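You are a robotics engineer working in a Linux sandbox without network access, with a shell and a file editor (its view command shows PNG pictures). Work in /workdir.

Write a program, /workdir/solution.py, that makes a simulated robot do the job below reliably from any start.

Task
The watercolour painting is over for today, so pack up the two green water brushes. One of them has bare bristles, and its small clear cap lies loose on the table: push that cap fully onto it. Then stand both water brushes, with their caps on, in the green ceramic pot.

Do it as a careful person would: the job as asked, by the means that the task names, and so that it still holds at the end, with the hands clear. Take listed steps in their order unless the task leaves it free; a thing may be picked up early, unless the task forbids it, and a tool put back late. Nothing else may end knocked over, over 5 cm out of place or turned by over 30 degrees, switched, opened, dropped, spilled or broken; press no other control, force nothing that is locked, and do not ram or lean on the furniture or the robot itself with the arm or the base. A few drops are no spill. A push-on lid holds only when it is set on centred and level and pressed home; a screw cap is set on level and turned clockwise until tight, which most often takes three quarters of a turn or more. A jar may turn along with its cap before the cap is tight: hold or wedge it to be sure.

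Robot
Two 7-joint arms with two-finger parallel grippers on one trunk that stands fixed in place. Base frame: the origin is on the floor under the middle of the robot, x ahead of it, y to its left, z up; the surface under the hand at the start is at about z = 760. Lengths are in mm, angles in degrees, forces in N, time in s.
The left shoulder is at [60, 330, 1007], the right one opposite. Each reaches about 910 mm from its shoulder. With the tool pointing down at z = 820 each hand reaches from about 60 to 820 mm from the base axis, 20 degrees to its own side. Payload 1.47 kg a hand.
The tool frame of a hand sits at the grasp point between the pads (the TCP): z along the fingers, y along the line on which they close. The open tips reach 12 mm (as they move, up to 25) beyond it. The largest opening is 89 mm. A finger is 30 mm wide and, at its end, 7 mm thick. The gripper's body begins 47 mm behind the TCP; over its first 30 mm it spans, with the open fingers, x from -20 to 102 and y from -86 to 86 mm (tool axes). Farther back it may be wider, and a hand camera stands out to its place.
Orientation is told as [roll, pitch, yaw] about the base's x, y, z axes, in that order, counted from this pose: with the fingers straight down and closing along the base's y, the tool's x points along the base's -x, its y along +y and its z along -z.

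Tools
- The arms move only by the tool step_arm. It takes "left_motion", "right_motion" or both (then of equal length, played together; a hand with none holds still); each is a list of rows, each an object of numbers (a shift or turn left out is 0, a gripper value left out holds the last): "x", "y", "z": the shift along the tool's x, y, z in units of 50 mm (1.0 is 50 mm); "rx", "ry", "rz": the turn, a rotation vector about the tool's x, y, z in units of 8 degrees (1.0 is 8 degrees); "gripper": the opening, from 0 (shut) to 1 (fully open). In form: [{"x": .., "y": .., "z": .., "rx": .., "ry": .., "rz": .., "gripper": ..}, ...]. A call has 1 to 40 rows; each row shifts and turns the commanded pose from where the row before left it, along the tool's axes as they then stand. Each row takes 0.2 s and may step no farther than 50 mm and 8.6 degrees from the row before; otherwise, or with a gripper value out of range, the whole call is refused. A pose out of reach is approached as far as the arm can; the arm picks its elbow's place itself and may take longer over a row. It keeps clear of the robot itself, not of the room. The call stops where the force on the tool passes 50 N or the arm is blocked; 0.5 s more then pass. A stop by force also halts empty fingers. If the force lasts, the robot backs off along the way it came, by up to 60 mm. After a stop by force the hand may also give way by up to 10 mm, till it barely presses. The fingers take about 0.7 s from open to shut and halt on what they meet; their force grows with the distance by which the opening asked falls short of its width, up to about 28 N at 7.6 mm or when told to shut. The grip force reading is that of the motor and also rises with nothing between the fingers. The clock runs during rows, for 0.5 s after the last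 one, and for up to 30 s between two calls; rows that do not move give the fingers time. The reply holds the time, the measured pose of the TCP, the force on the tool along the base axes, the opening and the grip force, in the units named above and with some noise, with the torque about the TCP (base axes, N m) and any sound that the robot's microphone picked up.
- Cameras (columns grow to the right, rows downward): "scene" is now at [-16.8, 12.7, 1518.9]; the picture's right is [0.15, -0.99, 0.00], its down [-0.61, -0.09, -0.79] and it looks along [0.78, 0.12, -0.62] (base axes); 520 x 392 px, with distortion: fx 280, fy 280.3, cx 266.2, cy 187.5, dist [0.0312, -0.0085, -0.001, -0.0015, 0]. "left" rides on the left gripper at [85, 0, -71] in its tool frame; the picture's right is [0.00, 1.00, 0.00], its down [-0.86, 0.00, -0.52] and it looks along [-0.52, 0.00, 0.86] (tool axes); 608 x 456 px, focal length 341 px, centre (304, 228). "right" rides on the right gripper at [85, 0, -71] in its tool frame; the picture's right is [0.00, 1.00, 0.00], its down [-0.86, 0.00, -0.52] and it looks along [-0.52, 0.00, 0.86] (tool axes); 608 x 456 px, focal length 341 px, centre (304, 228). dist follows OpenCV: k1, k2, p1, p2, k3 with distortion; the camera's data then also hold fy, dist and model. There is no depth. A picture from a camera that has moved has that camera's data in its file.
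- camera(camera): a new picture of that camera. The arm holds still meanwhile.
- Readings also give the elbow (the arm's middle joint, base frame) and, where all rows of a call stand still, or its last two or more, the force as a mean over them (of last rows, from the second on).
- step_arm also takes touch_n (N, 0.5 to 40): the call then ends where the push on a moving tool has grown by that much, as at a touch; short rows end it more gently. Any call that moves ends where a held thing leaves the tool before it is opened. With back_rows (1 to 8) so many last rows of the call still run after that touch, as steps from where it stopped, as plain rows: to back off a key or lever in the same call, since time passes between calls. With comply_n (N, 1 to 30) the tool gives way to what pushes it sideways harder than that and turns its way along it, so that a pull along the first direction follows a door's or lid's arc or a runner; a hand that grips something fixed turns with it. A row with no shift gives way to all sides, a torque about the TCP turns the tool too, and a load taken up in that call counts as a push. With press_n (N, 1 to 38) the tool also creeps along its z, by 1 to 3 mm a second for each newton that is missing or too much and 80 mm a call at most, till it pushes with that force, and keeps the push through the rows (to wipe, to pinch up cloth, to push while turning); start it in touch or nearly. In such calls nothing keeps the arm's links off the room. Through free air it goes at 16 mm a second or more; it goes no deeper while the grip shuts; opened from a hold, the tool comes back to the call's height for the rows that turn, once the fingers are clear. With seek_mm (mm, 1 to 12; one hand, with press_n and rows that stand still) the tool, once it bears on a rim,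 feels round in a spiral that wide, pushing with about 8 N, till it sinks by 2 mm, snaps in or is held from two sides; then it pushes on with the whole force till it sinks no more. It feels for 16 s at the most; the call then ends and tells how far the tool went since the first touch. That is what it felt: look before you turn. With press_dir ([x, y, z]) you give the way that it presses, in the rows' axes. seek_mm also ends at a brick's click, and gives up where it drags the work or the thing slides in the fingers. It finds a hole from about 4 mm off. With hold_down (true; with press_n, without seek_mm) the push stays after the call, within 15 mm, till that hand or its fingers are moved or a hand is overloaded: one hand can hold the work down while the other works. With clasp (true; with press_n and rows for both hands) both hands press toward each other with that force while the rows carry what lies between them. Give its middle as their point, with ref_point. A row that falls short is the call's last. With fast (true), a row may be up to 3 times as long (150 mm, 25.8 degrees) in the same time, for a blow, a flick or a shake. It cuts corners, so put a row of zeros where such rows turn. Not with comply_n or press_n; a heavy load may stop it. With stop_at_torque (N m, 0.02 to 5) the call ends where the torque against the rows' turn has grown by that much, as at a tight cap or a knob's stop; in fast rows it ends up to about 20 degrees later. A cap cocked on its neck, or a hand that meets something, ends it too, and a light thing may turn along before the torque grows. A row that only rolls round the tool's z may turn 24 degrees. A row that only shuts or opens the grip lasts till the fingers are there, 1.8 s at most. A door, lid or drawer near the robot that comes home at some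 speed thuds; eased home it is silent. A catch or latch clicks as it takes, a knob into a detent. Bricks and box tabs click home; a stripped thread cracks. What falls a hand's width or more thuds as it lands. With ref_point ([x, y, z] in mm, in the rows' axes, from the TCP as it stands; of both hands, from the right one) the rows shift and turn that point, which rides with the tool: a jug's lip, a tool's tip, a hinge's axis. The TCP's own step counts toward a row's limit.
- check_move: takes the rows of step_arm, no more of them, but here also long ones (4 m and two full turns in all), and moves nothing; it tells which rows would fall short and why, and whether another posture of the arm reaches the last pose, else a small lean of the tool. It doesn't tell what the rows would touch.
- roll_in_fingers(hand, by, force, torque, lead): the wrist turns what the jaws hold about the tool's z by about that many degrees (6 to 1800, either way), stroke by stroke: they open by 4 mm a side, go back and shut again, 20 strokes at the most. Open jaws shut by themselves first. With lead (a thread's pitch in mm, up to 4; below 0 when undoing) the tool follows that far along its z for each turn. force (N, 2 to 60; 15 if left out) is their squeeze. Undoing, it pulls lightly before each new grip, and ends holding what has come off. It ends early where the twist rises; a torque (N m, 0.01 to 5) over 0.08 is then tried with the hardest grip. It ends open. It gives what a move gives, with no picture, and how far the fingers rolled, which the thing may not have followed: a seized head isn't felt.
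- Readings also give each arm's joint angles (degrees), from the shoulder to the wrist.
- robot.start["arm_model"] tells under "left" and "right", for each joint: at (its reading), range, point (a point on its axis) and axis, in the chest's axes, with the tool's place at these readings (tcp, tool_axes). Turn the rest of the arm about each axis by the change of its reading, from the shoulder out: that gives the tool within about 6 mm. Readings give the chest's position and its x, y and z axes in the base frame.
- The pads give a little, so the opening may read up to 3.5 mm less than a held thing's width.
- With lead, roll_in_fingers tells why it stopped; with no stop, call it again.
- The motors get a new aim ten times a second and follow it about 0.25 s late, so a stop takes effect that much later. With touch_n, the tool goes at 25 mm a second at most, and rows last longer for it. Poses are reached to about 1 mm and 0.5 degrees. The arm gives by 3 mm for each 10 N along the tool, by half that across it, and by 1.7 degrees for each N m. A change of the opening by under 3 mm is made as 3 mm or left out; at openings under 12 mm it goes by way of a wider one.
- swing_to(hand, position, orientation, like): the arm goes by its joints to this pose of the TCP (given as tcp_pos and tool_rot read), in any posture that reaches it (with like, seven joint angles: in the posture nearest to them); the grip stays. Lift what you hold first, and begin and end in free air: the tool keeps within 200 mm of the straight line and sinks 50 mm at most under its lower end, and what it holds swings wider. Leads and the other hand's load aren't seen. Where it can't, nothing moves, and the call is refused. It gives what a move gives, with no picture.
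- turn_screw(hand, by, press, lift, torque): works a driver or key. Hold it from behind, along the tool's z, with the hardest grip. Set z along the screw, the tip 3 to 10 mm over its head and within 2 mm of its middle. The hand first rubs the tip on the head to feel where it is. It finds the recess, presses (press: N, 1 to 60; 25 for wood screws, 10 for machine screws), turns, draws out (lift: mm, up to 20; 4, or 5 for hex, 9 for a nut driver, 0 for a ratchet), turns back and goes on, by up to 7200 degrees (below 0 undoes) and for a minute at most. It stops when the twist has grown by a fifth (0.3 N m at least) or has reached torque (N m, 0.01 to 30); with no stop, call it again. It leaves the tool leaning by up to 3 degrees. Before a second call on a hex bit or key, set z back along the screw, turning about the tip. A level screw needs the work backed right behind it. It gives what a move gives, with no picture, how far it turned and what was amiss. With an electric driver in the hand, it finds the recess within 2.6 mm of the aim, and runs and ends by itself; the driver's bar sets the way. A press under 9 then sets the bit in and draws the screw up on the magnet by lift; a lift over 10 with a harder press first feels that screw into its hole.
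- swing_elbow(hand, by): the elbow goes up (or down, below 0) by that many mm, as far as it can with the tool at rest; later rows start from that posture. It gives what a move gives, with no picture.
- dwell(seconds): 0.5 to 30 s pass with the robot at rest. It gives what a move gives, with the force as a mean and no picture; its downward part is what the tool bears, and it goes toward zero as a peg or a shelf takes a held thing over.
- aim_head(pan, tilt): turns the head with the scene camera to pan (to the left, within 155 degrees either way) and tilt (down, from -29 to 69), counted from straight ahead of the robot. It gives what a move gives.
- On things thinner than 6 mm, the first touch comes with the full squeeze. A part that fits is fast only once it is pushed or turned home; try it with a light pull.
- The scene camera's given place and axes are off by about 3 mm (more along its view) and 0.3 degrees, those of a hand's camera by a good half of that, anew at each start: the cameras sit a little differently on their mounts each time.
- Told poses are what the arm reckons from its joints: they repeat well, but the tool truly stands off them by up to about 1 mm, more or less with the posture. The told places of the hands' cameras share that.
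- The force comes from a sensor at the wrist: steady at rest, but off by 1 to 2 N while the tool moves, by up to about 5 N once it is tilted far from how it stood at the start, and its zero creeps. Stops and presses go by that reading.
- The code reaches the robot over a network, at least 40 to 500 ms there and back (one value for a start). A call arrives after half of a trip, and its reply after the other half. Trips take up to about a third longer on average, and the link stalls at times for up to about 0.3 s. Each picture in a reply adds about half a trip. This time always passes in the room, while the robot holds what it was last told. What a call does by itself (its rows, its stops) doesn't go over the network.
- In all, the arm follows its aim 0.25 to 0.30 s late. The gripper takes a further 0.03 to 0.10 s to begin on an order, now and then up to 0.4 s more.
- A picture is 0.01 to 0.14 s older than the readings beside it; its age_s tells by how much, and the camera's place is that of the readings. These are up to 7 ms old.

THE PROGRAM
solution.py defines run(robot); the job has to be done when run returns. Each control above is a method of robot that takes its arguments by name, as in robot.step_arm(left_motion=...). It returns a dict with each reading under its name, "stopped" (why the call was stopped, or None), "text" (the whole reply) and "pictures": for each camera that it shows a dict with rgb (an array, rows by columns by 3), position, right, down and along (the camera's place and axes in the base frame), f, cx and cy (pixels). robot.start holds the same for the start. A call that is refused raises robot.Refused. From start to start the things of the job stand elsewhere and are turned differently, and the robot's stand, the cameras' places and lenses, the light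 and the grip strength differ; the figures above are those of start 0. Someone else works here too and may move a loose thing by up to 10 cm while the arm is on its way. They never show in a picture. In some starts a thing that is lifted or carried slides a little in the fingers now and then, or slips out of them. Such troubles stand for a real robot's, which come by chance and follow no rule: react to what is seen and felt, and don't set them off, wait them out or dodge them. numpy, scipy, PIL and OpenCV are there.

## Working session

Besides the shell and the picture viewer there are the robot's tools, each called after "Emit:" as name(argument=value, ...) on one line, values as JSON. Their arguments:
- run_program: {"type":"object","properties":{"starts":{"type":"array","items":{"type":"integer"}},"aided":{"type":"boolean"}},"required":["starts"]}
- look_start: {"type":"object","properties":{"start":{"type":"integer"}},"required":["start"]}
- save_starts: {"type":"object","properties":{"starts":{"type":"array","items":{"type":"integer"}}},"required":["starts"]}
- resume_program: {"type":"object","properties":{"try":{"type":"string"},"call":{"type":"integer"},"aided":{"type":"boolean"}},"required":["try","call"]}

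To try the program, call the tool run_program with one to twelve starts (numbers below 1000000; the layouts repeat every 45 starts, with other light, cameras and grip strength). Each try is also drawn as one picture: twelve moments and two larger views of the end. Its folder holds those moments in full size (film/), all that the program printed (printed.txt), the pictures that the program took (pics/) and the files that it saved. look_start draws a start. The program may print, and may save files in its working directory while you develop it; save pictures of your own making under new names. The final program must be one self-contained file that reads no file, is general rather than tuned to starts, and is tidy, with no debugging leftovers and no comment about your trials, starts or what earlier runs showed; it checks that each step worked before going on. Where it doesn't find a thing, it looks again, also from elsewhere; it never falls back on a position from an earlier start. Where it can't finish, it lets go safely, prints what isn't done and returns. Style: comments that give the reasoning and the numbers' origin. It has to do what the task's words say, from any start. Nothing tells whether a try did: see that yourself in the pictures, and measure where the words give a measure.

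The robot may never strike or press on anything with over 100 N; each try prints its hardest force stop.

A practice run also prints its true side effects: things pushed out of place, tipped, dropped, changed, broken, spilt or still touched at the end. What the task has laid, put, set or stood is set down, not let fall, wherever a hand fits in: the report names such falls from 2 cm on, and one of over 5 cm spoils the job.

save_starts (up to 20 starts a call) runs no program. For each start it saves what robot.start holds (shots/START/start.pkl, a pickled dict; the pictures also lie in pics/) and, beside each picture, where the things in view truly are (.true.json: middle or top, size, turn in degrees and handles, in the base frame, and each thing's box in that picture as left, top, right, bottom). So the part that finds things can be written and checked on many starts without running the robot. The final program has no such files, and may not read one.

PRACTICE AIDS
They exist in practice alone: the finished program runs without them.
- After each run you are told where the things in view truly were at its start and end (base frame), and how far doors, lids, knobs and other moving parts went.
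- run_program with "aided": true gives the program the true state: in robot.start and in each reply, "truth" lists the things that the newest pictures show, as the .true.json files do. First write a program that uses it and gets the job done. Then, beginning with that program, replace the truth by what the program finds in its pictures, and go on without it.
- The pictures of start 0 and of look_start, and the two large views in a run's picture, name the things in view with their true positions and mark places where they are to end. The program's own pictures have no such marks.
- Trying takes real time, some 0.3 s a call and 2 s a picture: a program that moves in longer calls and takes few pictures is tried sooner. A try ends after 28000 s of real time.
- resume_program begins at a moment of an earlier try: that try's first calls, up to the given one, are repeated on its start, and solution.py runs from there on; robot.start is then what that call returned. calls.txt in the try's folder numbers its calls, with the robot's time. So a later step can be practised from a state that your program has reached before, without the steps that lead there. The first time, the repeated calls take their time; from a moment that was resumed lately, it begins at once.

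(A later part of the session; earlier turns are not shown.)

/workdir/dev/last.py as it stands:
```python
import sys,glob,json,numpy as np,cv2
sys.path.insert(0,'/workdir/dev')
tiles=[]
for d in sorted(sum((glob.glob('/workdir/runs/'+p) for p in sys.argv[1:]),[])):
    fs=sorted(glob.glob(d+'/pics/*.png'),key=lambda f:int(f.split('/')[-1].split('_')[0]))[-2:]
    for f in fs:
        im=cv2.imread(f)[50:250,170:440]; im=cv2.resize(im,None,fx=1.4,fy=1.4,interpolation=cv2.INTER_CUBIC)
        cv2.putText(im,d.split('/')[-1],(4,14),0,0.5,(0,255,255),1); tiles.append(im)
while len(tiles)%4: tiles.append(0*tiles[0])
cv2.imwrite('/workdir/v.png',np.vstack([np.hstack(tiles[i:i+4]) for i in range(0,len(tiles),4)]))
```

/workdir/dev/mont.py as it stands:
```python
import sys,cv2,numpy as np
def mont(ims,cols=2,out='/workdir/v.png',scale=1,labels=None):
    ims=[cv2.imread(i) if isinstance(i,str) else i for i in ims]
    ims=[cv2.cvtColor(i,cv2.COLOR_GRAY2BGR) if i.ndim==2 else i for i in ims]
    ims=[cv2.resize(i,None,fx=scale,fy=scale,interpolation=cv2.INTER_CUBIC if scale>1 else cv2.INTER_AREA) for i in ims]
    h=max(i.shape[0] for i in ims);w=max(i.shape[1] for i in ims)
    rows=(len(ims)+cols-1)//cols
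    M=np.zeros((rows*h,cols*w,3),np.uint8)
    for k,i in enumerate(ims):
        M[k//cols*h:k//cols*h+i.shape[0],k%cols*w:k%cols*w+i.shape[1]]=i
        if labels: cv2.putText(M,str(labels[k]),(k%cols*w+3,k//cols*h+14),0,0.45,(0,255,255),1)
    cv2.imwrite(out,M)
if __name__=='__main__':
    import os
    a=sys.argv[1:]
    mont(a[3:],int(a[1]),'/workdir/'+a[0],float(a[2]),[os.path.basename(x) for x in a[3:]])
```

View /workdir/v2.png

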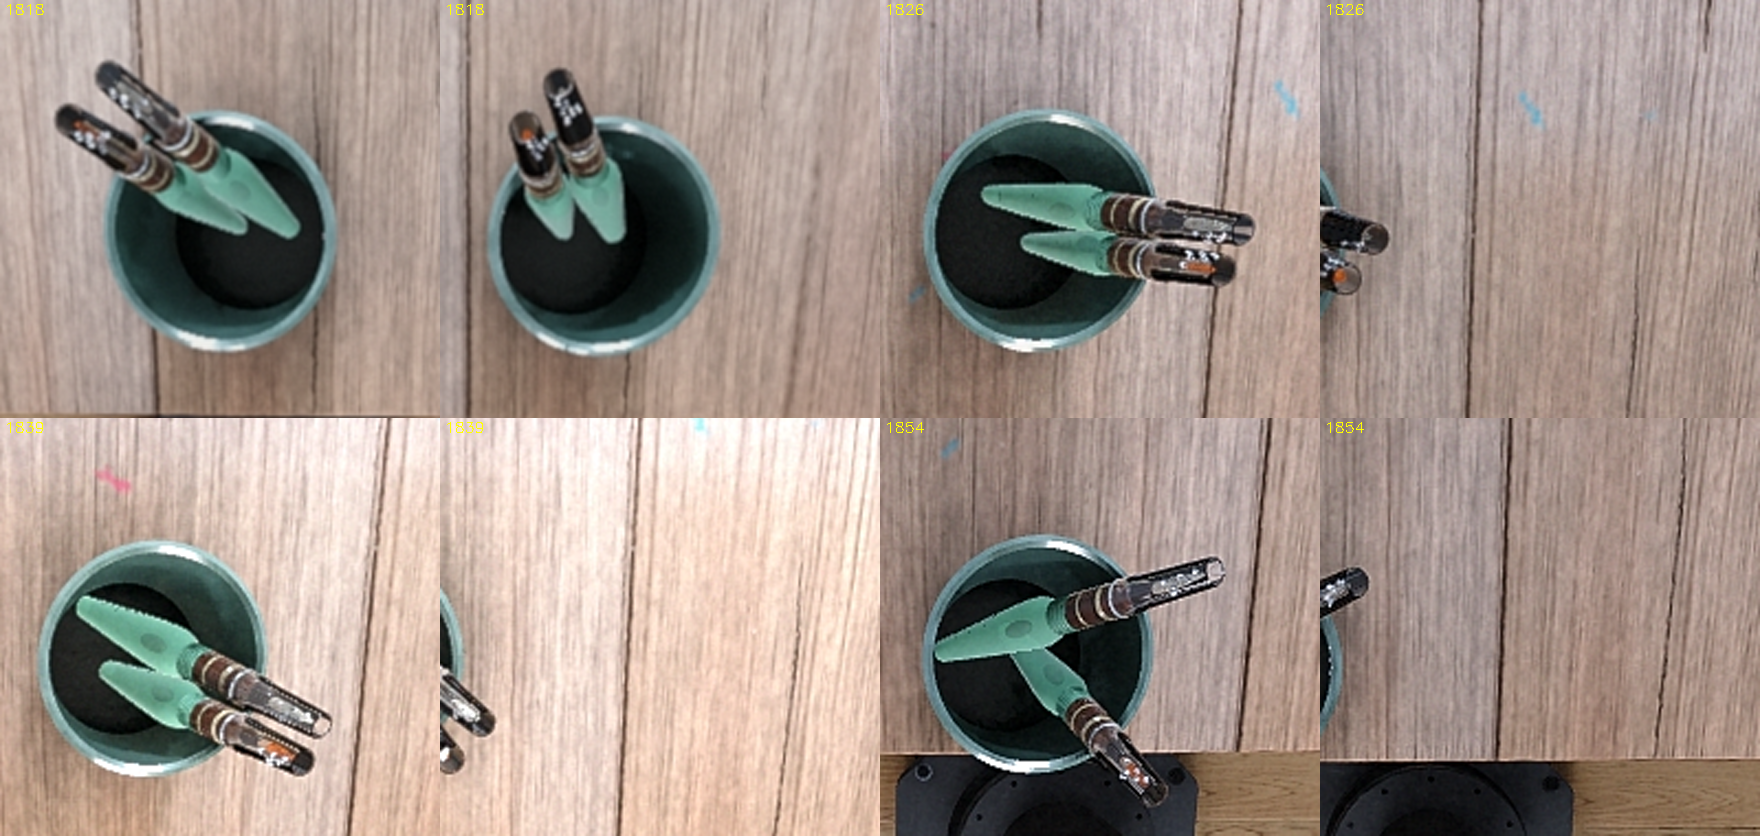

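View /workdir/runs/051_start1818/film.png

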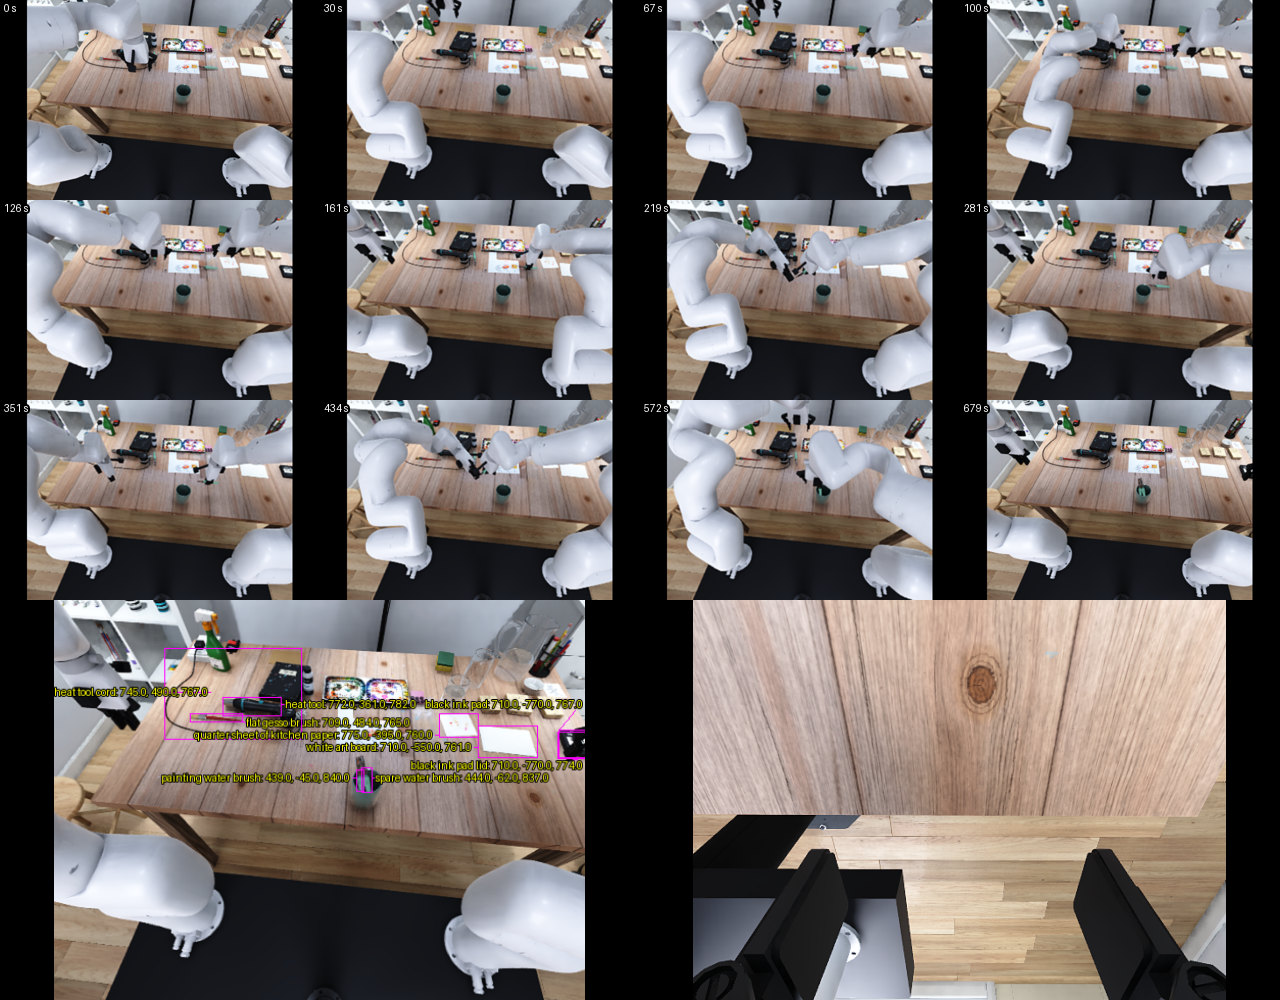

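```bash
cd /workdir && P=runs/051_start1818/pics && python3 dev/mont.py v.png 3 1.0 $P/133_left.png $P/143_left.png $P/144_right.png $P/148_left.png $P/236_right.png $P/238_left.png; sed -n 110,146p runs/051_start1818/calls.txt | tr '\n' ';'
```

```text
110 190.3 s camera;111 195.1 s check_move;112 198.4 s step_arm;113 198.9 s check_move;114 202.5 s step_arm;115 203.0 s check_move;116 208.0 s step_arm;117 209.7 s step_arm;118 210.1 s camera;119 210.9 s camera;120 214.4 s step_arm;121 215.8 s step_arm;122 217.2 s step_arm;123 217.7 s camera;124 219.4 s step_arm;125 220.6 s step_arm;126 222.8 s check_move;127 226.0 s step_arm;128 226.4 s check_move;129 230.2 s step_arm;130 233.8 s step_arm;131 235.2 s step_arm;132 236.8 s step_arm;133 238.1 s check_move;134 242.2 s step_arm;135 242.6 s check_move;136 245.8 s step_arm;137 249.6 s step_arm;138 251.0 s step_arm;139 252.6 s step_arm;140 253.1 s check_move;141 256.8 s step_arm;142 258.6 s step_arm;143 259.0 s check_move;144 261.0 s step_arm;145 261.5 s camera;146 262.2 s check_move;
```

View /workdir/v.png

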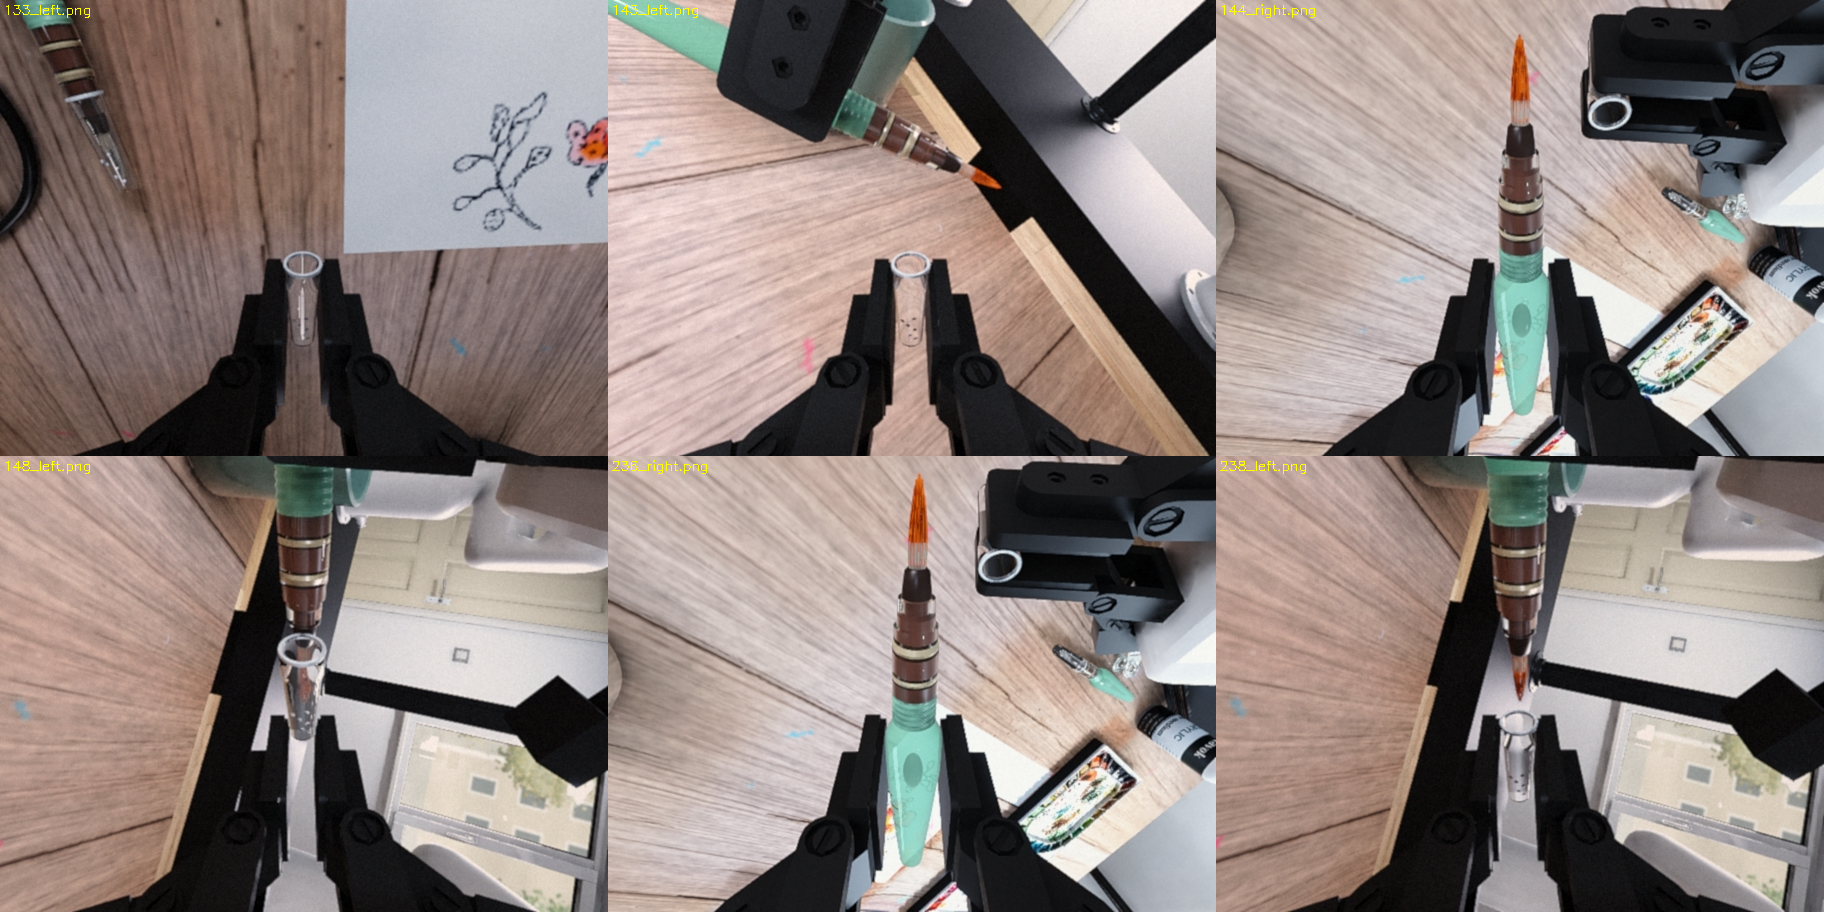

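Emit:
run_program(starts=[70021,70033,70047,70058,123461,234572,345683,456794,567805,678916,789027,890138])

```text
start 70021: the program ran to its end; ended at 594 s after 320 calls; force stops 0; side effects: none; picture: runs/052_start70021/film.png
truly, at the start (base frame, mm): painting water brush middle [602.0, -132.0, 768.0], turned -179.0 degrees; brush pot top [452.0, -49.0, 767.0], turned 114.0 degrees; spare water brush middle [655.0, 247.0, 768.0], turned -79.0 degrees; brush pot middle [452.0, -49.0, 810.0], turned 114.0 degrees; black gesso jar lid middle [619.0, 320.0, 814.0], turned 5.0 degrees; stamped watercolour card middle [617.0, 41.0, 760.0], its own corners [[534.0, 137.0, 760.0], [543.0, -81.0, 760.0], [672.0, -75.0, 760.0], [744.0, 146.0, 760.0]], 100% lying open; spare water brush cap middle [596.0, 235.0, 771.0], turned -79.0 degrees; black gesso jar middle [619.0, 320.0, 789.0], turned 5.0 degrees; quarter sheet of kitchen paper middle [675.0, -295.0, 760.0], its own corners [[613.0, -248.0, 760.0], [628.0, -357.0, 760.0], [737.0, -342.0, 760.0], [722.0, -233.0, 760.0]], 100% lying open; upper clip handle middle [662.0, 285.0, 770.0], turned to -0.0 degrees (shut 0.0, open 24.0); black disc magnet middle [779.0, -137.0, 770.0], turned -98.0 degrees; black disc magnet middle [778.0, -157.0, 770.0], turned -84.0 degrees; wide letter clip middle [665.0, 281.0, 764.0], turned -142.0 degrees; black disc magnet middle [780.0, -175.0, 770.0], turned -87.0 degrees; heat tool switch middle [669.0, 425.0, 804.0], slid to 0.0 (shut 0.0, open 8.0); black disc magnet middle [797.0, -137.0, 770.0], turned -70.0 degrees
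truly, at the end (base frame, mm): spare water brush middle [452.0, -67.0, 834.0], turned -13.0 degrees; flat gesso brush middle [609.0, 584.0, 765.0], turned -2.0 degrees; black ink pad lid middle [610.0, -670.0, 774.0], turned -94.0 degrees; black ink pad middle [610.0, -670.0, 767.0], turned -94.0 degrees; heat tool cord middle [645.0, 590.0, 767.0]; white art board middle [610.0, -450.0, 761.0], turned -3.0 degrees; heat tool middle [672.0, 461.0, 782.0], turned 86.0 degrees; black gesso jar lid middle [619.0, 320.0, 814.0], turned 5.0 degrees; black gesso jar middle [619.0, 320.0, 789.0], turned 5.0 degrees; peony rubber stamp middle [790.0, -525.0, 771.0], turned -95.0 degrees; tulip rubber stamp middle [785.0, -635.0, 771.0], turned -87.0 degrees; upper clip handle middle [662.0, 285.0, 770.0], turned to -0.0 degrees (shut 0.0, open 24.0); quarter sheet of kitchen paper middle [675.0, -295.0, 760.0], its own corners [[613.0, -248.0, 760.0], [628.0, -357.0, 760.0], [737.0, -342.0, 760.0], [722.0, -233.0, 760.0]], 100% lying open; sprig rubber stamp middle [780.0, -420.0, 771.0], turned -86.0 degrees
truly, parts that move: upper clip handle turns from 0 (shut) to 24 (open) degrees: -0 at the start, -0 to -0 on the way, -0 at the end; heat tool switch slides from 0 (shut) to 8 (open) mm: 0 at the start, 0 to 0 on the way, 0 at the end; journal cover turns from 0 (shut) to 189 (open) degrees: -0 at the start, -0 to -0 on the way, -0 at the end
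Trying again: the left arm was stopped: stopped in row 10 (left hand): the held thing left the tool; the commanded pose is now the measured one.

start 70033: the program ran to its end; ended at 437 s after 257 calls; force stops 0; side effects: none; picture: runs/052_start70033/film.png
truly, at the start (base frame, mm): painting water brush middle [652.0, -232.0, 768.0], turned -179.0 degrees; spare water brush middle [705.0, 147.0, 768.0], turned -79.0 degrees; brush pot middle [585.0, -58.0, 810.0], turned 116.0 degrees; black gesso jar lid middle [669.0, 220.0, 814.0], turned 5.0 degrees; spare water brush cap middle [646.0, 135.0, 771.0], turned -79.0 degrees; stamped watercolour card middle [667.0, -59.0, 760.0], its own corners [[584.0, 37.0, 760.0], [593.0, -181.0, 760.0], [722.0, -175.0, 760.0], [794.0, 46.0, 760.0]], 100% lying open; black gesso jar middle [669.0, 220.0, 789.0], turned 5.0 degrees; quarter sheet of kitchen paper middle [725.0, -395.0, 760.0], its own corners [[663.0, -348.0, 760.0], [678.0, -457.0, 760.0], [787.0, -442.0, 760.0], [772.0, -333.0, 760.0]], 100% lying open; upper clip handle middle [712.0, 185.0, 770.0], turned to -0.0 degrees (shut 0.0, open 24.0); wide letter clip middle [715.0, 181.0, 764.0], turned -142.0 degrees; heat tool switch middle [719.0, 325.0, 804.0], slid to 0.0 (shut 0.0, open 8.0); painting water brush cap middle [750.0, 130.0, 765.0], turned -112.0 degrees; white art board middle [660.0, -550.0, 761.0], turned -3.0 degrees; black disc magnet middle [828.0, -257.0, 770.0], turned -84.0 degrees; black disc magnet middle [829.0, -237.0, 770.0], turned -98.0 degrees; black disc magnet middle [830.0, -275.0, 770.0], turned -87.0 degrees
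truly, at the end (base frame, mm): painting water brush middle [606.0, -63.0, 838.0], turned -126.0 degrees; spare water brush middle [583.0, -70.0, 831.0], turned 17.0 degrees; white art board middle [660.0, -550.0, 761.0], turned -3.0 degrees; flat gesso brush middle [659.0, 484.0, 765.0], turned -2.0 degrees; heat tool cord middle [695.0, 490.0, 767.0]; black ink pad lid middle [660.0, -770.0, 774.0], turned -94.0 degrees; black ink pad middle [660.0, -770.0, 767.0], turned -94.0 degrees; quarter sheet of kitchen paper middle [725.0, -395.0, 760.0], its own corners [[663.0, -348.0, 760.0], [678.0, -457.0, 760.0], [787.0, -442.0, 760.0], [772.0, -333.0, 760.0]], 100% lying open; heat tool middle [722.0, 361.0, 782.0], turned 86.0 degrees; sprig rubber stamp middle [830.0, -520.0, 771.0], turned -86.0 degrees; black gesso jar lid middle [669.0, 220.0, 814.0], turned 5.0 degrees
truly, parts that move: upper clip handle turns from 0 (shut) to 24 (open) degrees: -0 at the start, -0 to -0 on the way, -0 at the end; heat tool switch slides from 0 (shut) to 8 (open) mm: 0 at the start, 0 to 0 on the way, 0 at the end; journal cover turns from 0 (shut) to 189 (open) degrees: -0 at the start, -0 to -0 on the way, -0 at the end

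start 70047: the program ran to its end; ended at 425 s after 238 calls; force stops 0; side effects: none; picture: runs/052_start70047/film.png
truly, at the start (base frame, mm): painting water brush middle [702.0, -182.0, 768.0], turned -179.0 degrees; spare water brush middle [755.0, 197.0, 768.0], turned -79.0 degrees; brush pot middle [565.0, 437.0, 810.0], turned -93.0 degrees; black gesso jar lid middle [719.0, 270.0, 814.0], turned 5.0 degrees; black gesso jar middle [719.0, 270.0, 789.0], turned 5.0 degrees; spare water brush cap middle [696.0, 185.0, 771.0], turned -79.0 degrees; heat tool switch middle [769.0, 375.0, 804.0], slid to 0.0 (shut 0.0, open 8.0); heat tool middle [772.0, 411.0, 782.0], turned 86.0 degrees; upper clip handle middle [762.0, 235.0, 770.0], turned to -0.0 degrees (shut 0.0, open 24.0); wide letter clip middle [765.0, 231.0, 764.0], turned -142.0 degrees; white art board middle [710.0, -500.0, 761.0], turned -3.0 degrees; flat gesso brush middle [709.0, 534.0, 765.0], turned -2.0 degrees
truly, at the end (base frame, mm): painting water brush middle [564.0, 411.0, 840.0], turned -89.0 degrees; brush pot top [565.0, 437.0, 767.0], turned -93.0 degrees; spare water brush middle [579.0, 420.0, 837.0], turned 62.0 degrees; painting water brush cap middle [562.0, 396.0, 898.0], turned 0.0 degrees; spare water brush cap middle [581.0, 396.0, 892.0], turned 62.0 degrees; brush pot middle [565.0, 437.0, 810.0], turned -93.0 degrees; flat gesso brush middle [709.0, 534.0, 765.0], turned -2.0 degrees; white art board middle [710.0, -500.0, 761.0], turned -3.0 degrees; heat tool cord middle [745.0, 540.0, 767.0]; black ink pad lid middle [710.0, -720.0, 774.0], turned -94.0 degrees; black ink pad middle [710.0, -720.0, 767.0], turned -94.0 degrees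; heat tool middle [772.0, 411.0, 782.0], turned 86.0 degrees; black gesso jar lid middle [719.0, 270.0, 814.0], turned 5.0 degrees; black gesso jar middle [719.0, 270.0, 789.0], turned 5.0 degrees
truly, parts that move: heat tool switch slides from 0 (shut) to 8 (open) mm: 0 at the start, 0 to 0 on the way, 0 at the end; upper clip handle turns from 0 (shut) to 24 (open) degrees: -0 at the start, -0 to -0 on the way, -0 at the end; journal cover turns from 0 (shut) to 189 (open) degrees: -0 at the start, -0 to -0 on the way, -0 at the end; plant spray bottle trigger turns from 0 (shut) to 20 (open) degrees: -0 at the start, -0 to -0 on the way, -0 at the end

start 70058: the program ran to its end; ended at 361 s after 243 calls; force stops 0; side effects: none; picture: runs/052_start70058/film.png
truly, at the start (base frame, mm): painting water brush middle [602.0, -182.0, 768.0], turned -179.0 degrees; brush pot top [380.0, 0.0, 767.0], turned 52.0 degrees; spare water brush middle [655.0, 197.0, 768.0], turned -79.0 degrees; black gesso jar lid middle [619.0, 270.0, 814.0], turned 5.0 degrees; spare water brush cap middle [596.0, 185.0, 771.0], turned -79.0 degrees; black gesso jar middle [619.0, 270.0, 789.0], turned 5.0 degrees; brush pot middle [380.0, 0.0, 810.0], turned 52.0 degrees; upper clip handle middle [662.0, 235.0, 770.0], turned to -0.0 degrees (shut 0.0, open 24.0); wide letter clip middle [665.0, 231.0, 764.0], turned -142.0 degrees; heat tool switch middle [669.0, 375.0, 804.0], slid to 0.0 (shut 0.0, open 8.0); painting water brush cap middle [700.0, 180.0, 765.0], turned -112.0 degrees; heat tool middle [672.0, 411.0, 782.0], turned 86.0 degrees; matte medium cap middle [794.0, 218.0, 863.0], turned -38.0 degrees; stamped watercolour card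 middle [617.0, -9.0, 760.0], its own corners [[534.0, 87.0, 760.0], [543.0, -131.0, 760.0], [672.0, -125.0, 760.0], [744.0, 96.0, 760.0]], 100% lying open; matte medium bottle middle [794.0, 218.0, 814.0], turned -38.0 degrees; quarter sheet of kitchen paper middle [675.0, -345.0, 760.0], its own corners [[613.0, -298.0, 760.0], [628.0, -407.0, 760.0], [737.0, -392.0, 760.0], [722.0, -283.0, 760.0]], 100% lying open
truly, at the end (base frame, mm): painting water brush middle [374.0, -26.0, 840.0], turned -106.0 degrees; spare water brush middle [391.0, -18.0, 836.0], turned 36.0 degrees; flat gesso brush middle [609.0, 534.0, 765.0], turned -2.0 degrees; white art board middle [610.0, -500.0, 761.0], turned -3.0 degrees; heat tool cord middle [645.0, 540.0, 767.0]; black ink pad lid middle [610.0, -720.0, 774.0], turned -94.0 degrees; black ink pad middle [610.0, -720.0, 767.0], turned -94.0 degrees; heat tool middle [672.0, 411.0, 782.0], turned 86.0 degrees; black gesso jar lid middle [619.0, 270.0, 814.0], turned 5.0 degrees; quarter sheet of kitchen paper middle [675.0, -345.0, 760.0], its own corners [[613.0, -298.0, 760.0], [628.0, -407.0, 760.0], [737.0, -392.0, 760.0], [722.0, -283.0, 760.0]], 100% lying open; black gesso jar middle [619.0, 270.0, 789.0], turned 5.0 degrees; peony rubber stamp middle [790.0, -575.0, 771.0], turned -95.0 degrees; sprig rubber stamp middle [780.0, -470.0, 771.0], turned -86.0 degrees; tulip rubber stamp middle [785.0, -685.0, 771.0], turned -87.0 degrees; upper clip handle middle [662.0, 235.0, 770.0], turned to -0.0 degrees (shut 0.0, open 24.0)
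truly, parts that move: upper clip handle turns from 0 (shut) to 24 (open) degrees: -0 at the start, -0 to -0 on the way, -0 at the end; heat tool switch slides from 0 (shut) to 8 (open) mm: 0 at the start, 0 to 0 on the way, 0 at the end; journal cover turns from 0 (shut) to 189 (open) degrees: -0 at the start, -0 to -0 on the way, -0 at the end

start 123461: the program ran to its end; ended at 367 s after 229 calls; force stops 0; side effects: none; picture: runs/052_start123461/film.png
truly, at the start (base frame, mm): painting water brush middle [702.0, -182.0, 768.0], turned -179.0 degrees; spare water brush middle [755.0, 197.0, 768.0], turned -79.0 degrees; brush pot middle [501.0, 140.0, 810.0], turned 51.0 degrees; black ink pad lid middle [710.0, -720.0, 774.0], turned -94.0 degrees; black ink pad middle [710.0, -720.0, 767.0], turned -94.0 degrees; white art board middle [710.0, -500.0, 761.0], turned -3.0 degrees; black gesso jar lid middle [719.0, 270.0, 814.0], turned 5.0 degrees; spare water brush cap middle [696.0, 185.0, 771.0], turned -79.0 degrees; black gesso jar middle [719.0, 270.0, 789.0], turned 5.0 degrees; heat tool switch middle [769.0, 375.0, 804.0], slid to 0.0 (shut 0.0, open 8.0); upper clip handle middle [762.0, 235.0, 770.0], turned to -0.0 degrees (shut 0.0, open 24.0)
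truly, at the end (base frame, mm): painting water brush middle [492.0, 116.0, 840.0], turned -104.0 degrees; spare water brush middle [507.0, 130.0, 831.0], turned 38.0 degrees; flat gesso brush middle [709.0, 534.0, 765.0], turned -2.0 degrees; white art board middle [710.0, -500.0, 761.0], turned -3.0 degrees; heat tool cord middle [745.0, 540.0, 767.0]; black ink pad lid middle [710.0, -720.0, 774.0], turned -94.0 degrees; black ink pad middle [710.0, -720.0, 767.0], turned -94.0 degrees; heat tool middle [771.0, 411.0, 782.0], turned 86.0 degrees; black gesso jar lid middle [719.0, 270.0, 814.0], turned 5.0 degrees; black gesso jar middle [719.0, 270.0, 789.0], turned 5.0 degrees
truly, parts that move: heat tool switch slides from 0 (shut) to 8 (open) mm: 0 at the start, 0 to 0 on the way, 0 at the end; upper clip handle turns from 0 (shut) to 24 (open) degrees: -0 at the start, -0 to -0 on the way, -0 at the end; journal cover turns from 0 (shut) to 189 (open) degrees: -0 at the start, -0 to -0 on the way, -0 at the end

start 234572: the program ran to its end; ended at 461 s after 326 calls; force stops 0; side effects: none; picture: runs/052_start234572/film.png
truly, at the start (base frame, mm): painting water brush middle [602.0, -232.0, 768.0], turned -179.0 degrees; brush pot top [462.0, 210.0, 767.0], turned 165.0 degrees; spare water brush middle [655.0, 147.0, 768.0], turned -79.0 degrees; black gesso jar lid middle [619.0, 220.0, 814.0], turned 5.0 degrees; heat tool switch middle [669.0, 325.0, 804.0], slid to 0.0 (shut 0.0, open 8.0); brush pot middle [462.0, 210.0, 810.0], turned 165.0 degrees; black gesso jar middle [619.0, 220.0, 789.0], turned 5.0 degrees; heat tool middle [672.0, 361.0, 782.0], turned 86.0 degrees; upper clip handle middle [662.0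, 185.0, 770.0], turned to -0.0 degrees (shut 0.0, open 24.0); wide letter clip middle [665.0, 181.0, 764.0], turned -142.0 degrees; spare water brush cap middle [596.0, 135.0, 771.0], turned -79.0 degrees; matte medium cap middle [794.0, 168.0, 863.0], turned -38.0 degrees; heat tool cord middle [645.0, 490.0, 767.0]; flat gesso brush middle [609.0, 484.0, 765.0], turned -2.0 degrees; painting water brush cap middle [700.0, 130.0, 765.0], turned -112.0 degrees; matte medium bottle middle [794.0, 168.0, 814.0], turned -38.0 degrees
truly, at the end (base frame, mm): painting water brush middle [451.0, 204.0, 831.0], turned -38.0 degrees; brush pot top [462.0, 210.0, 767.0], turned 165.0 degrees; spare water brush middle [471.0, 199.0, 832.0], turned 71.0 degrees; white art board middle [610.0, -550.0, 761.0], turned -3.0 degrees; flat gesso brush middle [609.0, 484.0, 765.0], turned -2.0 degrees; heat tool cord middle [645.0, 490.0, 767.0]; black ink pad lid middle [610.0, -770.0, 774.0], turned -94.0 degrees; black ink pad middle [610.0, -770.0, 767.0], turned -94.0 degrees; quarter sheet of kitchen paper middle [675.0, -395.0, 760.0], its own corners [[613.0, -348.0, 760.0], [628.0, -457.0, 760.0], [737.0, -442.0, 760.0], [722.0, -333.0, 760.0]], 100% lying open; heat tool middle [672.0, 361.0, 782.0], turned 86.0 degrees; brush pot middle [462.0, 210.0, 810.0], turned 165.0 degrees; sprig rubber stamp middle [780.0, -520.0, 771.0], turned -86.0 degrees; painting water brush cap middle [439.0, 173.0, 881.0], turned 43.0 degrees; spare water brush cap middle [467.0, 167.0, 882.0], turned 71.0 degrees; peony rubber stamp middle [790.0, -625.0, 771.0], turned -95.0 degrees; black gesso jar lid middle [619.0, 220.0, 814.0], turned 5.0 degrees
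truly, parts that move: heat tool switch slides from 0 (shut) to 8 (open) mm: 0 at the start, 0 to 0 on the way, 0 at the end; upper clip handle turns from 0 (shut) to 24 (open) degrees: -0 at the start, -0 to -0 on the way, -0 at the end; journal cover turns from 0 (shut) to 189 (open) degrees: -0 at the start, -0 to -0 on the way, -0 at the end
Trying again: the right arm was stopped: stopped in row 5 (right hand): the held thing left the tool; the commanded pose is now the measured one.
Trying again: the left arm was stopped: stopped in row 5 (left hand): the held thing left the tool; the commanded pose is now the measured one.

start 345683: the program ran to its end; ended at 524 s after 270 calls; force stops 0; side effects: none; picture: runs/052_start345683/film.png
truly, at the start (base frame, mm): painting water brush middle [602.0, -182.0, 768.0], turned -179.0 degrees; spare water brush middle [655.0, 197.0, 768.0], turned -79.0 degrees; brush pot middle [380.0, 0.0, 810.0], turned 52.0 degrees; black gesso jar lid middle [619.0, 270.0, 814.0], turned 5.0 degrees; stamped watercolour card middle [617.0, -8.0, 760.0], its own corners [[534.0, 87.0, 760.0], [543.0, -130.0, 760.0], [672.0, -124.0, 760.0], [744.0, 96.0, 760.0]], 100% lying open; spare water brush cap middle [596.0, 185.0, 771.0], turned -79.0 degrees; black gesso jar middle [619.0, 270.0, 789.0], turned 5.0 degrees; upper clip handle middle [662.0, 235.0, 770.0], turned to -0.0 degrees (shut 0.0, open 24.0); wide letter clip middle [665.0, 231.0, 764.0], turned -142.0 degrees; quarter sheet of kitchen paper middle [675.0, -345.0, 760.0], its own corners [[613.0, -298.0, 760.0], [628.0, -407.0, 760.0], [737.0, -392.0, 760.0], [722.0, -283.0, 760.0]], 100% lying open; painting water brush cap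 middle [700.0, 180.0, 765.0], turned -112.0 degrees; black disc magnet middle [779.0, -186.0, 770.0], turned -98.0 degrees; black disc magnet middle [778.0, -207.0, 770.0], turned -84.0 degrees; heat tool middle [671.0, 411.0, 782.0], turned 86.0 degrees; black disc magnet middle [780.0, -224.0, 770.0], turned -87.0 degrees; matte medium cap middle [794.0, 219.0, 863.0], turned -38.0 degrees
truly, at the end (base frame, mm): painting water brush middle [373.0, -9.0, 831.0], turned -19.0 degrees; spare water brush middle [391.0, -13.0, 832.0], turned 16.0 degrees; flat gesso brush middle [609.0, 534.0, 765.0], turned -2.0 degrees; white art board middle [610.0, -500.0, 761.0], turned -3.0 degrees; heat tool cord middle [645.0, 540.0, 767.0]; black ink pad lid middle [610.0, -720.0, 774.0], turned -94.0 degrees; black ink pad middle [610.0, -720.0, 767.0], turned -94.0 degrees; heat tool middle [671.0, 411.0, 782.0], turned 86.0 degrees; black gesso jar lid middle [619.0, 270.0, 814.0], turned 5.0 degrees; quarter sheet of kitchen paper middle [675.0, -345.0, 760.0], its own corners [[613.0, -298.0, 760.0], [628.0, -407.0, 760.0], [737.0, -392.0, 760.0], [722.0, -283.0, 760.0]], 100% lying open; black gesso jar middle [619.0, 270.0, 789.0], turned 5.0 degrees; peony rubber stamp middle [790.0, -575.0, 771.0], turned -95.0 degrees; sprig rubber stamp middle [780.0, -470.0, 771.0], turned -86.0 degrees; tulip rubber stamp middle [785.0, -685.0, 771.0], turned -87.0 degrees; upper clip handle middle [662.0, 235.0, 770.0], turned to -0.0 degrees (shut 0.0, open 24.0)
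truly, parts that move: upper clip handle turns from 0 (shut) to 24 (open) degrees: -0 at the start, -0 to -0 on the way, -0 at the end; heat tool switch slides from 0 (shut) to 8 (open) mm: 0 at the start, 0 to 0 on the way, 0 at the end; journal cover turns from 0 (shut) to 189 (open) degrees: -0 at the start, -0 to -0 on the way, -0 at the end

start 456794: the program ran to its end; ended at 376 s after 243 calls; force stops 0; side effects: none; picture: runs/052_start456794/film.png
truly, at the start (base frame, mm): painting water brush middle [702.0, -232.0, 768.0], turned -179.0 degrees; spare water brush middle [755.0, 147.0, 768.0], turned -79.0 degrees; brush pot middle [517.0, 239.0, 810.0], turned -35.0 degrees; black gesso jar lid middle [719.0, 220.0, 814.0], turned 5.0 degrees; black gesso jar middle [719.0, 220.0, 789.0], turned 5.0 degrees; white art board middle [710.0, -550.0, 761.0], turned -3.0 degrees; black ink pad lid middle [710.0, -770.0, 774.0], turned -94.0 degrees; spare water brush cap middle [696.0, 135.0, 771.0], turned -79.0 degrees; black ink pad middle [710.0, -770.0, 767.0], turned -94.0 degrees; heat tool switch middle [769.0, 325.0, 804.0], slid to 0.0 (shut 0.0, open 8.0); heat tool middle [771.0, 361.0, 782.0], turned 86.0 degrees; upper clip handle middle [762.0, 185.0, 770.0], turned to -0.0 degrees (shut 0.0, open 24.0); flat gesso brush middle [709.0, 484.0, 765.0], turned -2.0 degrees; wide letter clip middle [765.0, 181.0, 764.0], turned -142.0 degrees; heat tool cord middle [745.0, 490.0, 767.0]
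truly, at the end (base frame, mm): painting water brush middle [507.0, 215.0, 840.0], turned -104.0 degrees; brush pot top [517.0, 239.0, 767.0], turned -35.0 degrees; spare water brush middle [525.0, 223.0, 833.0], turned 26.0 degrees; flat gesso brush middle [709.0, 484.0, 765.0], turned -2.0 degrees; white art board middle [710.0, -550.0, 761.0], turned -3.0 degrees; painting water brush cap middle [500.0, 202.0, 898.0], turned -37.0 degrees; heat tool cord middle [745.0, 490.0, 767.0]; brush pot middle [517.0, 239.0, 810.0], turned -35.0 degrees; spare water brush cap middle [511.0, 196.0, 885.0], turned 25.0 degrees; black ink pad lid middle [710.0, -770.0, 774.0], turned -94.0 degrees; black ink pad middle [710.0, -770.0, 767.0], turned -94.0 degrees; quarter sheet of kitchen paper middle [775.0, -395.0, 760.0], its own corners [[713.0, -348.0, 760.0], [728.0, -457.0, 760.0], [837.0, -442.0, 760.0], [822.0, -333.0, 760.0]], 100% lying open; heat tool middle [771.0, 361.0, 782.0], turned 86.0 degrees
truly, parts that move: heat tool switch slides from 0 (shut) to 8 (open) mm: 0 at the start, 0 to 0 on the way, 0 at the end; upper clip handle turns from 0 (shut) to 24 (open) degrees: -0 at the start, -0 to -0 on the way, -0 at the end; journal cover turns from 0 (shut) to 189 (open) degrees: -0 at the start, -0 to -0 on the way, -0 at the end

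start 567805: the program ran to its end; ended at 416 s after 237 calls; force stops 0; side effects: none; picture: runs/052_start567805/film.png
truly, at the start (base frame, mm): painting water brush middle [652.0, -182.0, 768.0], turned -179.0 degrees; brush pot top [435.0, 373.0, 767.0], turned -74.0 degrees; spare water brush middle [705.0, 197.0, 768.0], turned -79.0 degrees; brush pot middle [435.0, 373.0, 810.0], turned -74.0 degrees; black gesso jar lid middle [669.0, 270.0, 814.0], turned 5.0 degrees; stamped watercolour card middle [667.0, -9.0, 760.0], its own corners [[584.0, 87.0, 760.0], [593.0, -131.0, 760.0], [722.0, -125.0, 760.0], [794.0, 96.0, 760.0]], 100% lying open; black gesso jar middle [669.0, 270.0, 789.0], turned 5.0 degrees; heat tool switch middle [719.0, 375.0, 804.0], slid to 0.0 (shut 0.0, open 8.0); heat tool middle [722.0, 411.0, 782.0], turned 86.0 degrees; spare water brush cap middle [646.0, 185.0, 771.0], turned -79.0 degrees; flat gesso brush middle [659.0, 534.0, 765.0], turned -2.0 degrees; heat tool cord middle [695.0, 540.0, 767.0]; upper clip handle middle [712.0, 235.0, 770.0], turned to -0.0 degrees (shut 0.0, open 24.0); wide letter clip middle [715.0, 231.0, 764.0], turned -142.0 degrees
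truly, at the end (base frame, mm): painting water brush middle [418.0, 354.0, 840.0], turned -91.0 degrees; spare water brush middle [437.0, 361.0, 831.0], turned -24.0 degrees; painting water brush cap middle [410.0, 342.0, 898.0], turned -27.0 degrees; spare water brush cap middle [422.0, 331.0, 881.0], turned -24.0 degrees; brush pot middle [435.0, 373.0, 810.0], turned -74.0 degrees; flat gesso brush middle [659.0, 534.0, 765.0], turned -2.0 degrees; white art board middle [660.0, -500.0, 761.0], turned -3.0 degrees; heat tool cord middle [695.0, 540.0, 767.0]; black ink pad lid middle [660.0, -720.0, 774.0], turned -94.0 degrees; black ink pad middle [660.0, -720.0, 767.0], turned -94.0 degrees; heat tool middle [722.0, 411.0, 782.0], turned 86.0 degrees; black gesso jar lid middle [669.0, 270.0, 814.0], turned 5.0 degrees; quarter sheet of kitchen paper middle [725.0, -345.0, 760.0], its own corners [[663.0, -298.0, 760.0], [678.0, -407.0, 760.0], [787.0, -392.0, 760.0], [772.0, -283.0, 760.0]], 100% lying open; black gesso jar middle [669.0, 270.0, 789.0], turned 5.0 degrees; peony rubber stamp middle [840.0, -575.0, 771.0], turned -95.0 degrees; sprig rubber stamp middle [830.0, -470.0, 771.0], turned -86.0 degrees
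truly, parts that move: heat tool switch slides from 0 (shut) to 8 (open) mm: 0 at the start, 0 to 0 on the way, 0 at the end; upper clip handle turns from 0 (shut) to 24 (open) degrees: -0 at the start, -0 to -0 on the way, -0 at the end; journal cover turns from 0 (shut) to 189 (open) degrees: -0 at the start, -0 to -0 on the way, -0 at the end

start 678916: the program ran to its end; ended at 416 s after 249 calls; force stops 0; side effects: none; picture: runs/052_start678916/film.png
truly, at the start (base frame, mm): painting water brush middle [602.0, -132.0, 768.0], turned -179.0 degrees; brush pot top [452.0, -49.0, 767.0], turned 114.0 degrees; spare water brush middle [655.0, 247.0, 768.0], turned -79.0 degrees; brush pot middle [452.0, -49.0, 810.0], turned 114.0 degrees; stamped watercolour card middle [617.0, 41.0, 760.0], its own corners [[534.0, 137.0, 760.0], [543.0, -81.0, 760.0], [672.0, -75.0, 760.0], [744.0, 146.0, 760.0]], 100% lying open; black gesso jar lid middle [619.0, 320.0, 814.0], turned 5.0 degrees; quarter sheet of kitchen paper middle [675.0, -295.0, 760.0], its own corners [[613.0, -248.0, 760.0], [628.0, -357.0, 760.0], [737.0, -342.0, 760.0], [722.0, -233.0, 760.0]], 100% lying open; black disc magnet middle [779.0, -137.0, 770.0], turned -98.0 degrees; black disc magnet middle [778.0, -157.0, 770.0], turned -84.0 degrees; black disc magnet middle [780.0, -175.0, 770.0], turned -87.0 degrees; spare water brush cap middle [596.0, 235.0, 771.0], turned -79.0 degrees; black disc magnet middle [797.0, -137.0, 770.0], turned -70.0 degrees; black disc magnet middle [796.0, -154.0, 770.0], turned -102.0 degrees; black gesso jar middle [619.0, 320.0, 789.0], turned 5.0 degrees; black disc magnet middle [798.0, -172.0, 770.0], turned -85.0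 degrees; pink steel magnet plate middle [808.0, -159.0, 763.0], turned -89.0 degrees
truly, at the end (base frame, mm): spare water brush middle [452.0, -59.0, 830.0], turned -22.0 degrees; flat gesso brush middle [609.0, 584.0, 765.0], turned -2.0 degrees; black ink pad lid middle [610.0, -670.0, 774.0], turned -94.0 degrees; heat tool cord middle [645.0, 590.0, 767.0]; black ink pad middle [610.0, -670.0, 767.0], turned -94.0 degrees; white art board middle [610.0, -450.0, 761.0], turned -3.0 degrees; heat tool middle [672.0, 461.0, 782.0], turned 86.0 degrees; black gesso jar lid middle [619.0, 320.0, 814.0], turned 5.0 degrees; black gesso jar middle [619.0, 320.0, 789.0], turned 5.0 degrees; peony rubber stamp middle [790.0, -525.0, 771.0], turned -95.0 degrees; tulip rubber stamp middle [785.0, -635.0, 771.0], turned -87.0 degrees; upper clip handle middle [662.0, 285.0, 770.0], turned to -0.0 degrees (shut 0.0, open 24.0); quarter sheet of kitchen paper middle [675.0, -295.0, 760.0], its own corners [[613.0, -248.0, 760.0], [628.0, -357.0, 760.0], [737.0, -342.0, 760.0], [722.0, -233.0, 760.0]], 100% lying open; sprig rubber stamp middle [780.0, -420.0, 771.0], turned -86.0 degrees
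truly, parts that move: upper clip handle turns from 0 (shut) to 24 (open) degrees: -0 at the start, -0 to -0 on the way, -0 at the end; heat tool switch slides from 0 (shut) to 8 (open) mm: 0 at the start, 0 to 0 on the way, 0 at the end; journal cover turns from 0 (shut) to 189 (open) degrees: -0 at the start, -0 to -0 on the way, -0 at the end

start 789027: the program ran to its end; ended at 353 s after 233 calls; force stops 0; side effects: none; picture: runs/052_start789027/film.png
truly, at the start (base frame, mm): painting water brush middle [652.0, -232.0, 768.0], turned -179.0 degrees; spare water brush middle [705.0, 147.0, 768.0], turned -79.0 degrees; black gesso jar lid middle [669.0, 220.0, 814.0], turned 5.0 degrees; brush pot middle [494.0, 72.0, 810.0], turned -103.0 degrees; black gesso jar middle [669.0, 220.0, 789.0], turned 5.0 degrees; spare water brush cap middle [646.0, 135.0, 771.0], turned -79.0 degrees; heat tool switch middle [719.0, 325.0, 804.0], slid to 0.0 (shut 0.0, open 8.0); black ink pad lid middle [660.0, -770.0, 774.0], turned -94.0 degrees; black ink pad middle [660.0, -770.0, 767.0], turned -94.0 degrees; white art board middle [660.0, -550.0, 761.0], turned -3.0 degrees; heat tool middle [722.0, 361.0, 782.0], turned 86.0 degrees; upper clip handle middle [712.0, 185.0, 770.0], turned to -0.0 degrees (shut 0.0, open 24.0); wide letter clip middle [715.0, 181.0, 764.0], turned -142.0 degrees; flat gesso brush middle [659.0, 484.0, 765.0], turned -2.0 degrees; heat tool cord middle [695.0, 490.0, 767.0]; painting water brush cap middle [750.0, 130.0, 765.0], turned -112.0 degrees
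truly, at the end (base frame, mm): painting water brush middle [478.0, 52.0, 840.0], turned -119.0 degrees; spare water brush middle [495.0, 62.0, 830.0], turned 153.0 degrees; white art board middle [660.0, -550.0, 761.0], turned -3.0 degrees; flat gesso brush middle [659.0, 484.0, 765.0], turned -2.0 degrees; heat tool cord middle [695.0, 490.0, 767.0]; black ink pad lid middle [660.0, -770.0, 774.0], turned -94.0 degrees; black ink pad middle [660.0, -770.0, 767.0], turned -94.0 degrees; quarter sheet of kitchen paper middle [725.0, -395.0, 760.0], its own corners [[663.0, -348.0, 760.0], [678.0, -457.0, 760.0], [787.0, -442.0, 760.0], [772.0, -333.0, 760.0]], 100% lying open; heat tool middle [722.0, 361.0, 782.0], turned 86.0 degrees; sprig rubber stamp middle [830.0, -520.0, 771.0], turned -86.0 degrees; black gesso jar lid middle [669.0, 220.0, 814.0], turned 5.0 degrees
truly, parts that move: heat tool switch slides from 0 (shut) to 8 (open) mm: 0 at the start, 0 to 0 on the way, 0 at the end; upper clip handle turns from 0 (shut) to 24 (open) degrees: -0 at the start, -0 to -0 on the way, -0 at the end; journal cover turns from 0 (shut) to 189 (open) degrees: -0 at the start, -0 to -0 on the way, -0 at the end

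start 890138: the program ran to its end; ended at 400 s after 239 calls; force stops 0; side effects: none; picture: runs/052_start890138/film.png
truly, at the start (base frame, mm): painting water brush middle [602.0, -182.0, 768.0], turned -179.0 degrees; spare water brush middle [655.0, 197.0, 768.0], turned -79.0 degrees; black gesso jar lid middle [619.0, 270.0, 814.0], turned 5.0 degrees; black gesso jar middle [619.0, 270.0, 789.0], turned 5.0 degrees; spare water brush cap middle [596.0, 185.0, 771.0], turned -79.0 degrees; brush pot middle [380.0, 0.0, 810.0], turned 52.0 degrees; heat tool switch middle [669.0, 375.0, 804.0], slid to 0.0 (shut 0.0, open 8.0); upper clip handle middle [662.0, 235.0, 770.0], turned to -0.0 degrees (shut 0.0, open 24.0); wide letter clip middle [665.0, 231.0, 764.0], turned -142.0 degrees; heat tool middle [672.0, 411.0, 782.0], turned 86.0 degrees; painting water brush cap middle [700.0, 180.0, 765.0], turned -112.0 degrees; matte medium cap middle [794.0, 218.0, 863.0], turned -38.0 degrees; stamped watercolour card middle [617.0, -9.0, 760.0], its own corners [[534.0, 87.0, 760.0], [543.0, -131.0, 760.0], [672.0, -125.0, 760.0], [744.0, 96.0, 760.0]], 100% lying open; flat gesso brush middle [609.0, 534.0, 765.0], turned -2.0 degrees; heat tool cord middle [645.0, 540.0, 767.0]; matte medium bottle middle [794.0, 218.0, 814.0], turned -38.0 degrees
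truly, at the end (base frame, mm): painting water brush middle [373.0, -26.0, 840.0], turned -105.0 degrees; spare water brush middle [387.0, -7.0, 830.0], turned -169.0 degrees; flat gesso brush middle [609.0, 534.0, 765.0], turned -2.0 degrees; white art board middle [610.0, -500.0, 761.0], turned -3.0 degrees; heat tool cord middle [645.0, 540.0, 767.0]; black ink pad lid middle [610.0, -720.0, 774.0], turned -94.0 degrees; black ink pad middle [610.0, -720.0, 767.0], turned -94.0 degrees; heat tool middle [672.0, 411.0, 782.0], turned 86.0 degrees; black gesso jar lid middle [619.0, 270.0, 814.0], turned 5.0 degrees; quarter sheet of kitchen paper middle [675.0, -345.0, 760.0], its own corners [[613.0, -298.0, 760.0], [628.0, -407.0, 760.0], [737.0, -392.0, 760.0], [722.0, -283.0, 760.0]], 100% lying open; black gesso jar middle [619.0, 270.0, 789.0], turned 5.0 degrees; peony rubber stamp middle [790.0, -575.0, 771.0], turned -95.0 degrees; sprig rubber stamp middle [780.0, -470.0, 771.0], turned -86.0 degrees; tulip rubber stamp middle [785.0, -685.0, 771.0], turned -87.0 degrees; upper clip handle middle [662.0, 235.0, 770.0], turned to -0.0 degrees (shut 0.0, open 24.0); wide letter clip middle [665.0, 231.0, 764.0], turned -142.0 degrees
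truly, parts that move: heat tool switch slides from 0 (shut) to 8 (open) mm: 0 at the start, 0 to 0 on the way, 0 at the end; upper clip handle turns from 0 (shut) to 24 (open) degrees: -0 at the start, -0 to -0 on the way, -0 at the end; journal cover turns from 0 (shut) to 189 (open) degrees: -0 at the start, -0 to -0 on the way, -0 at the end
```

```bash
cd /workdir && sed -i 's/\[50:250,170:440\]/[30:250,140:480]/; s/fx=1.4,fy=1.4/fx=1.25,fy=1.25/' dev/last.py && python3 dev/last.py '052*'
```

```text
(no output)
```

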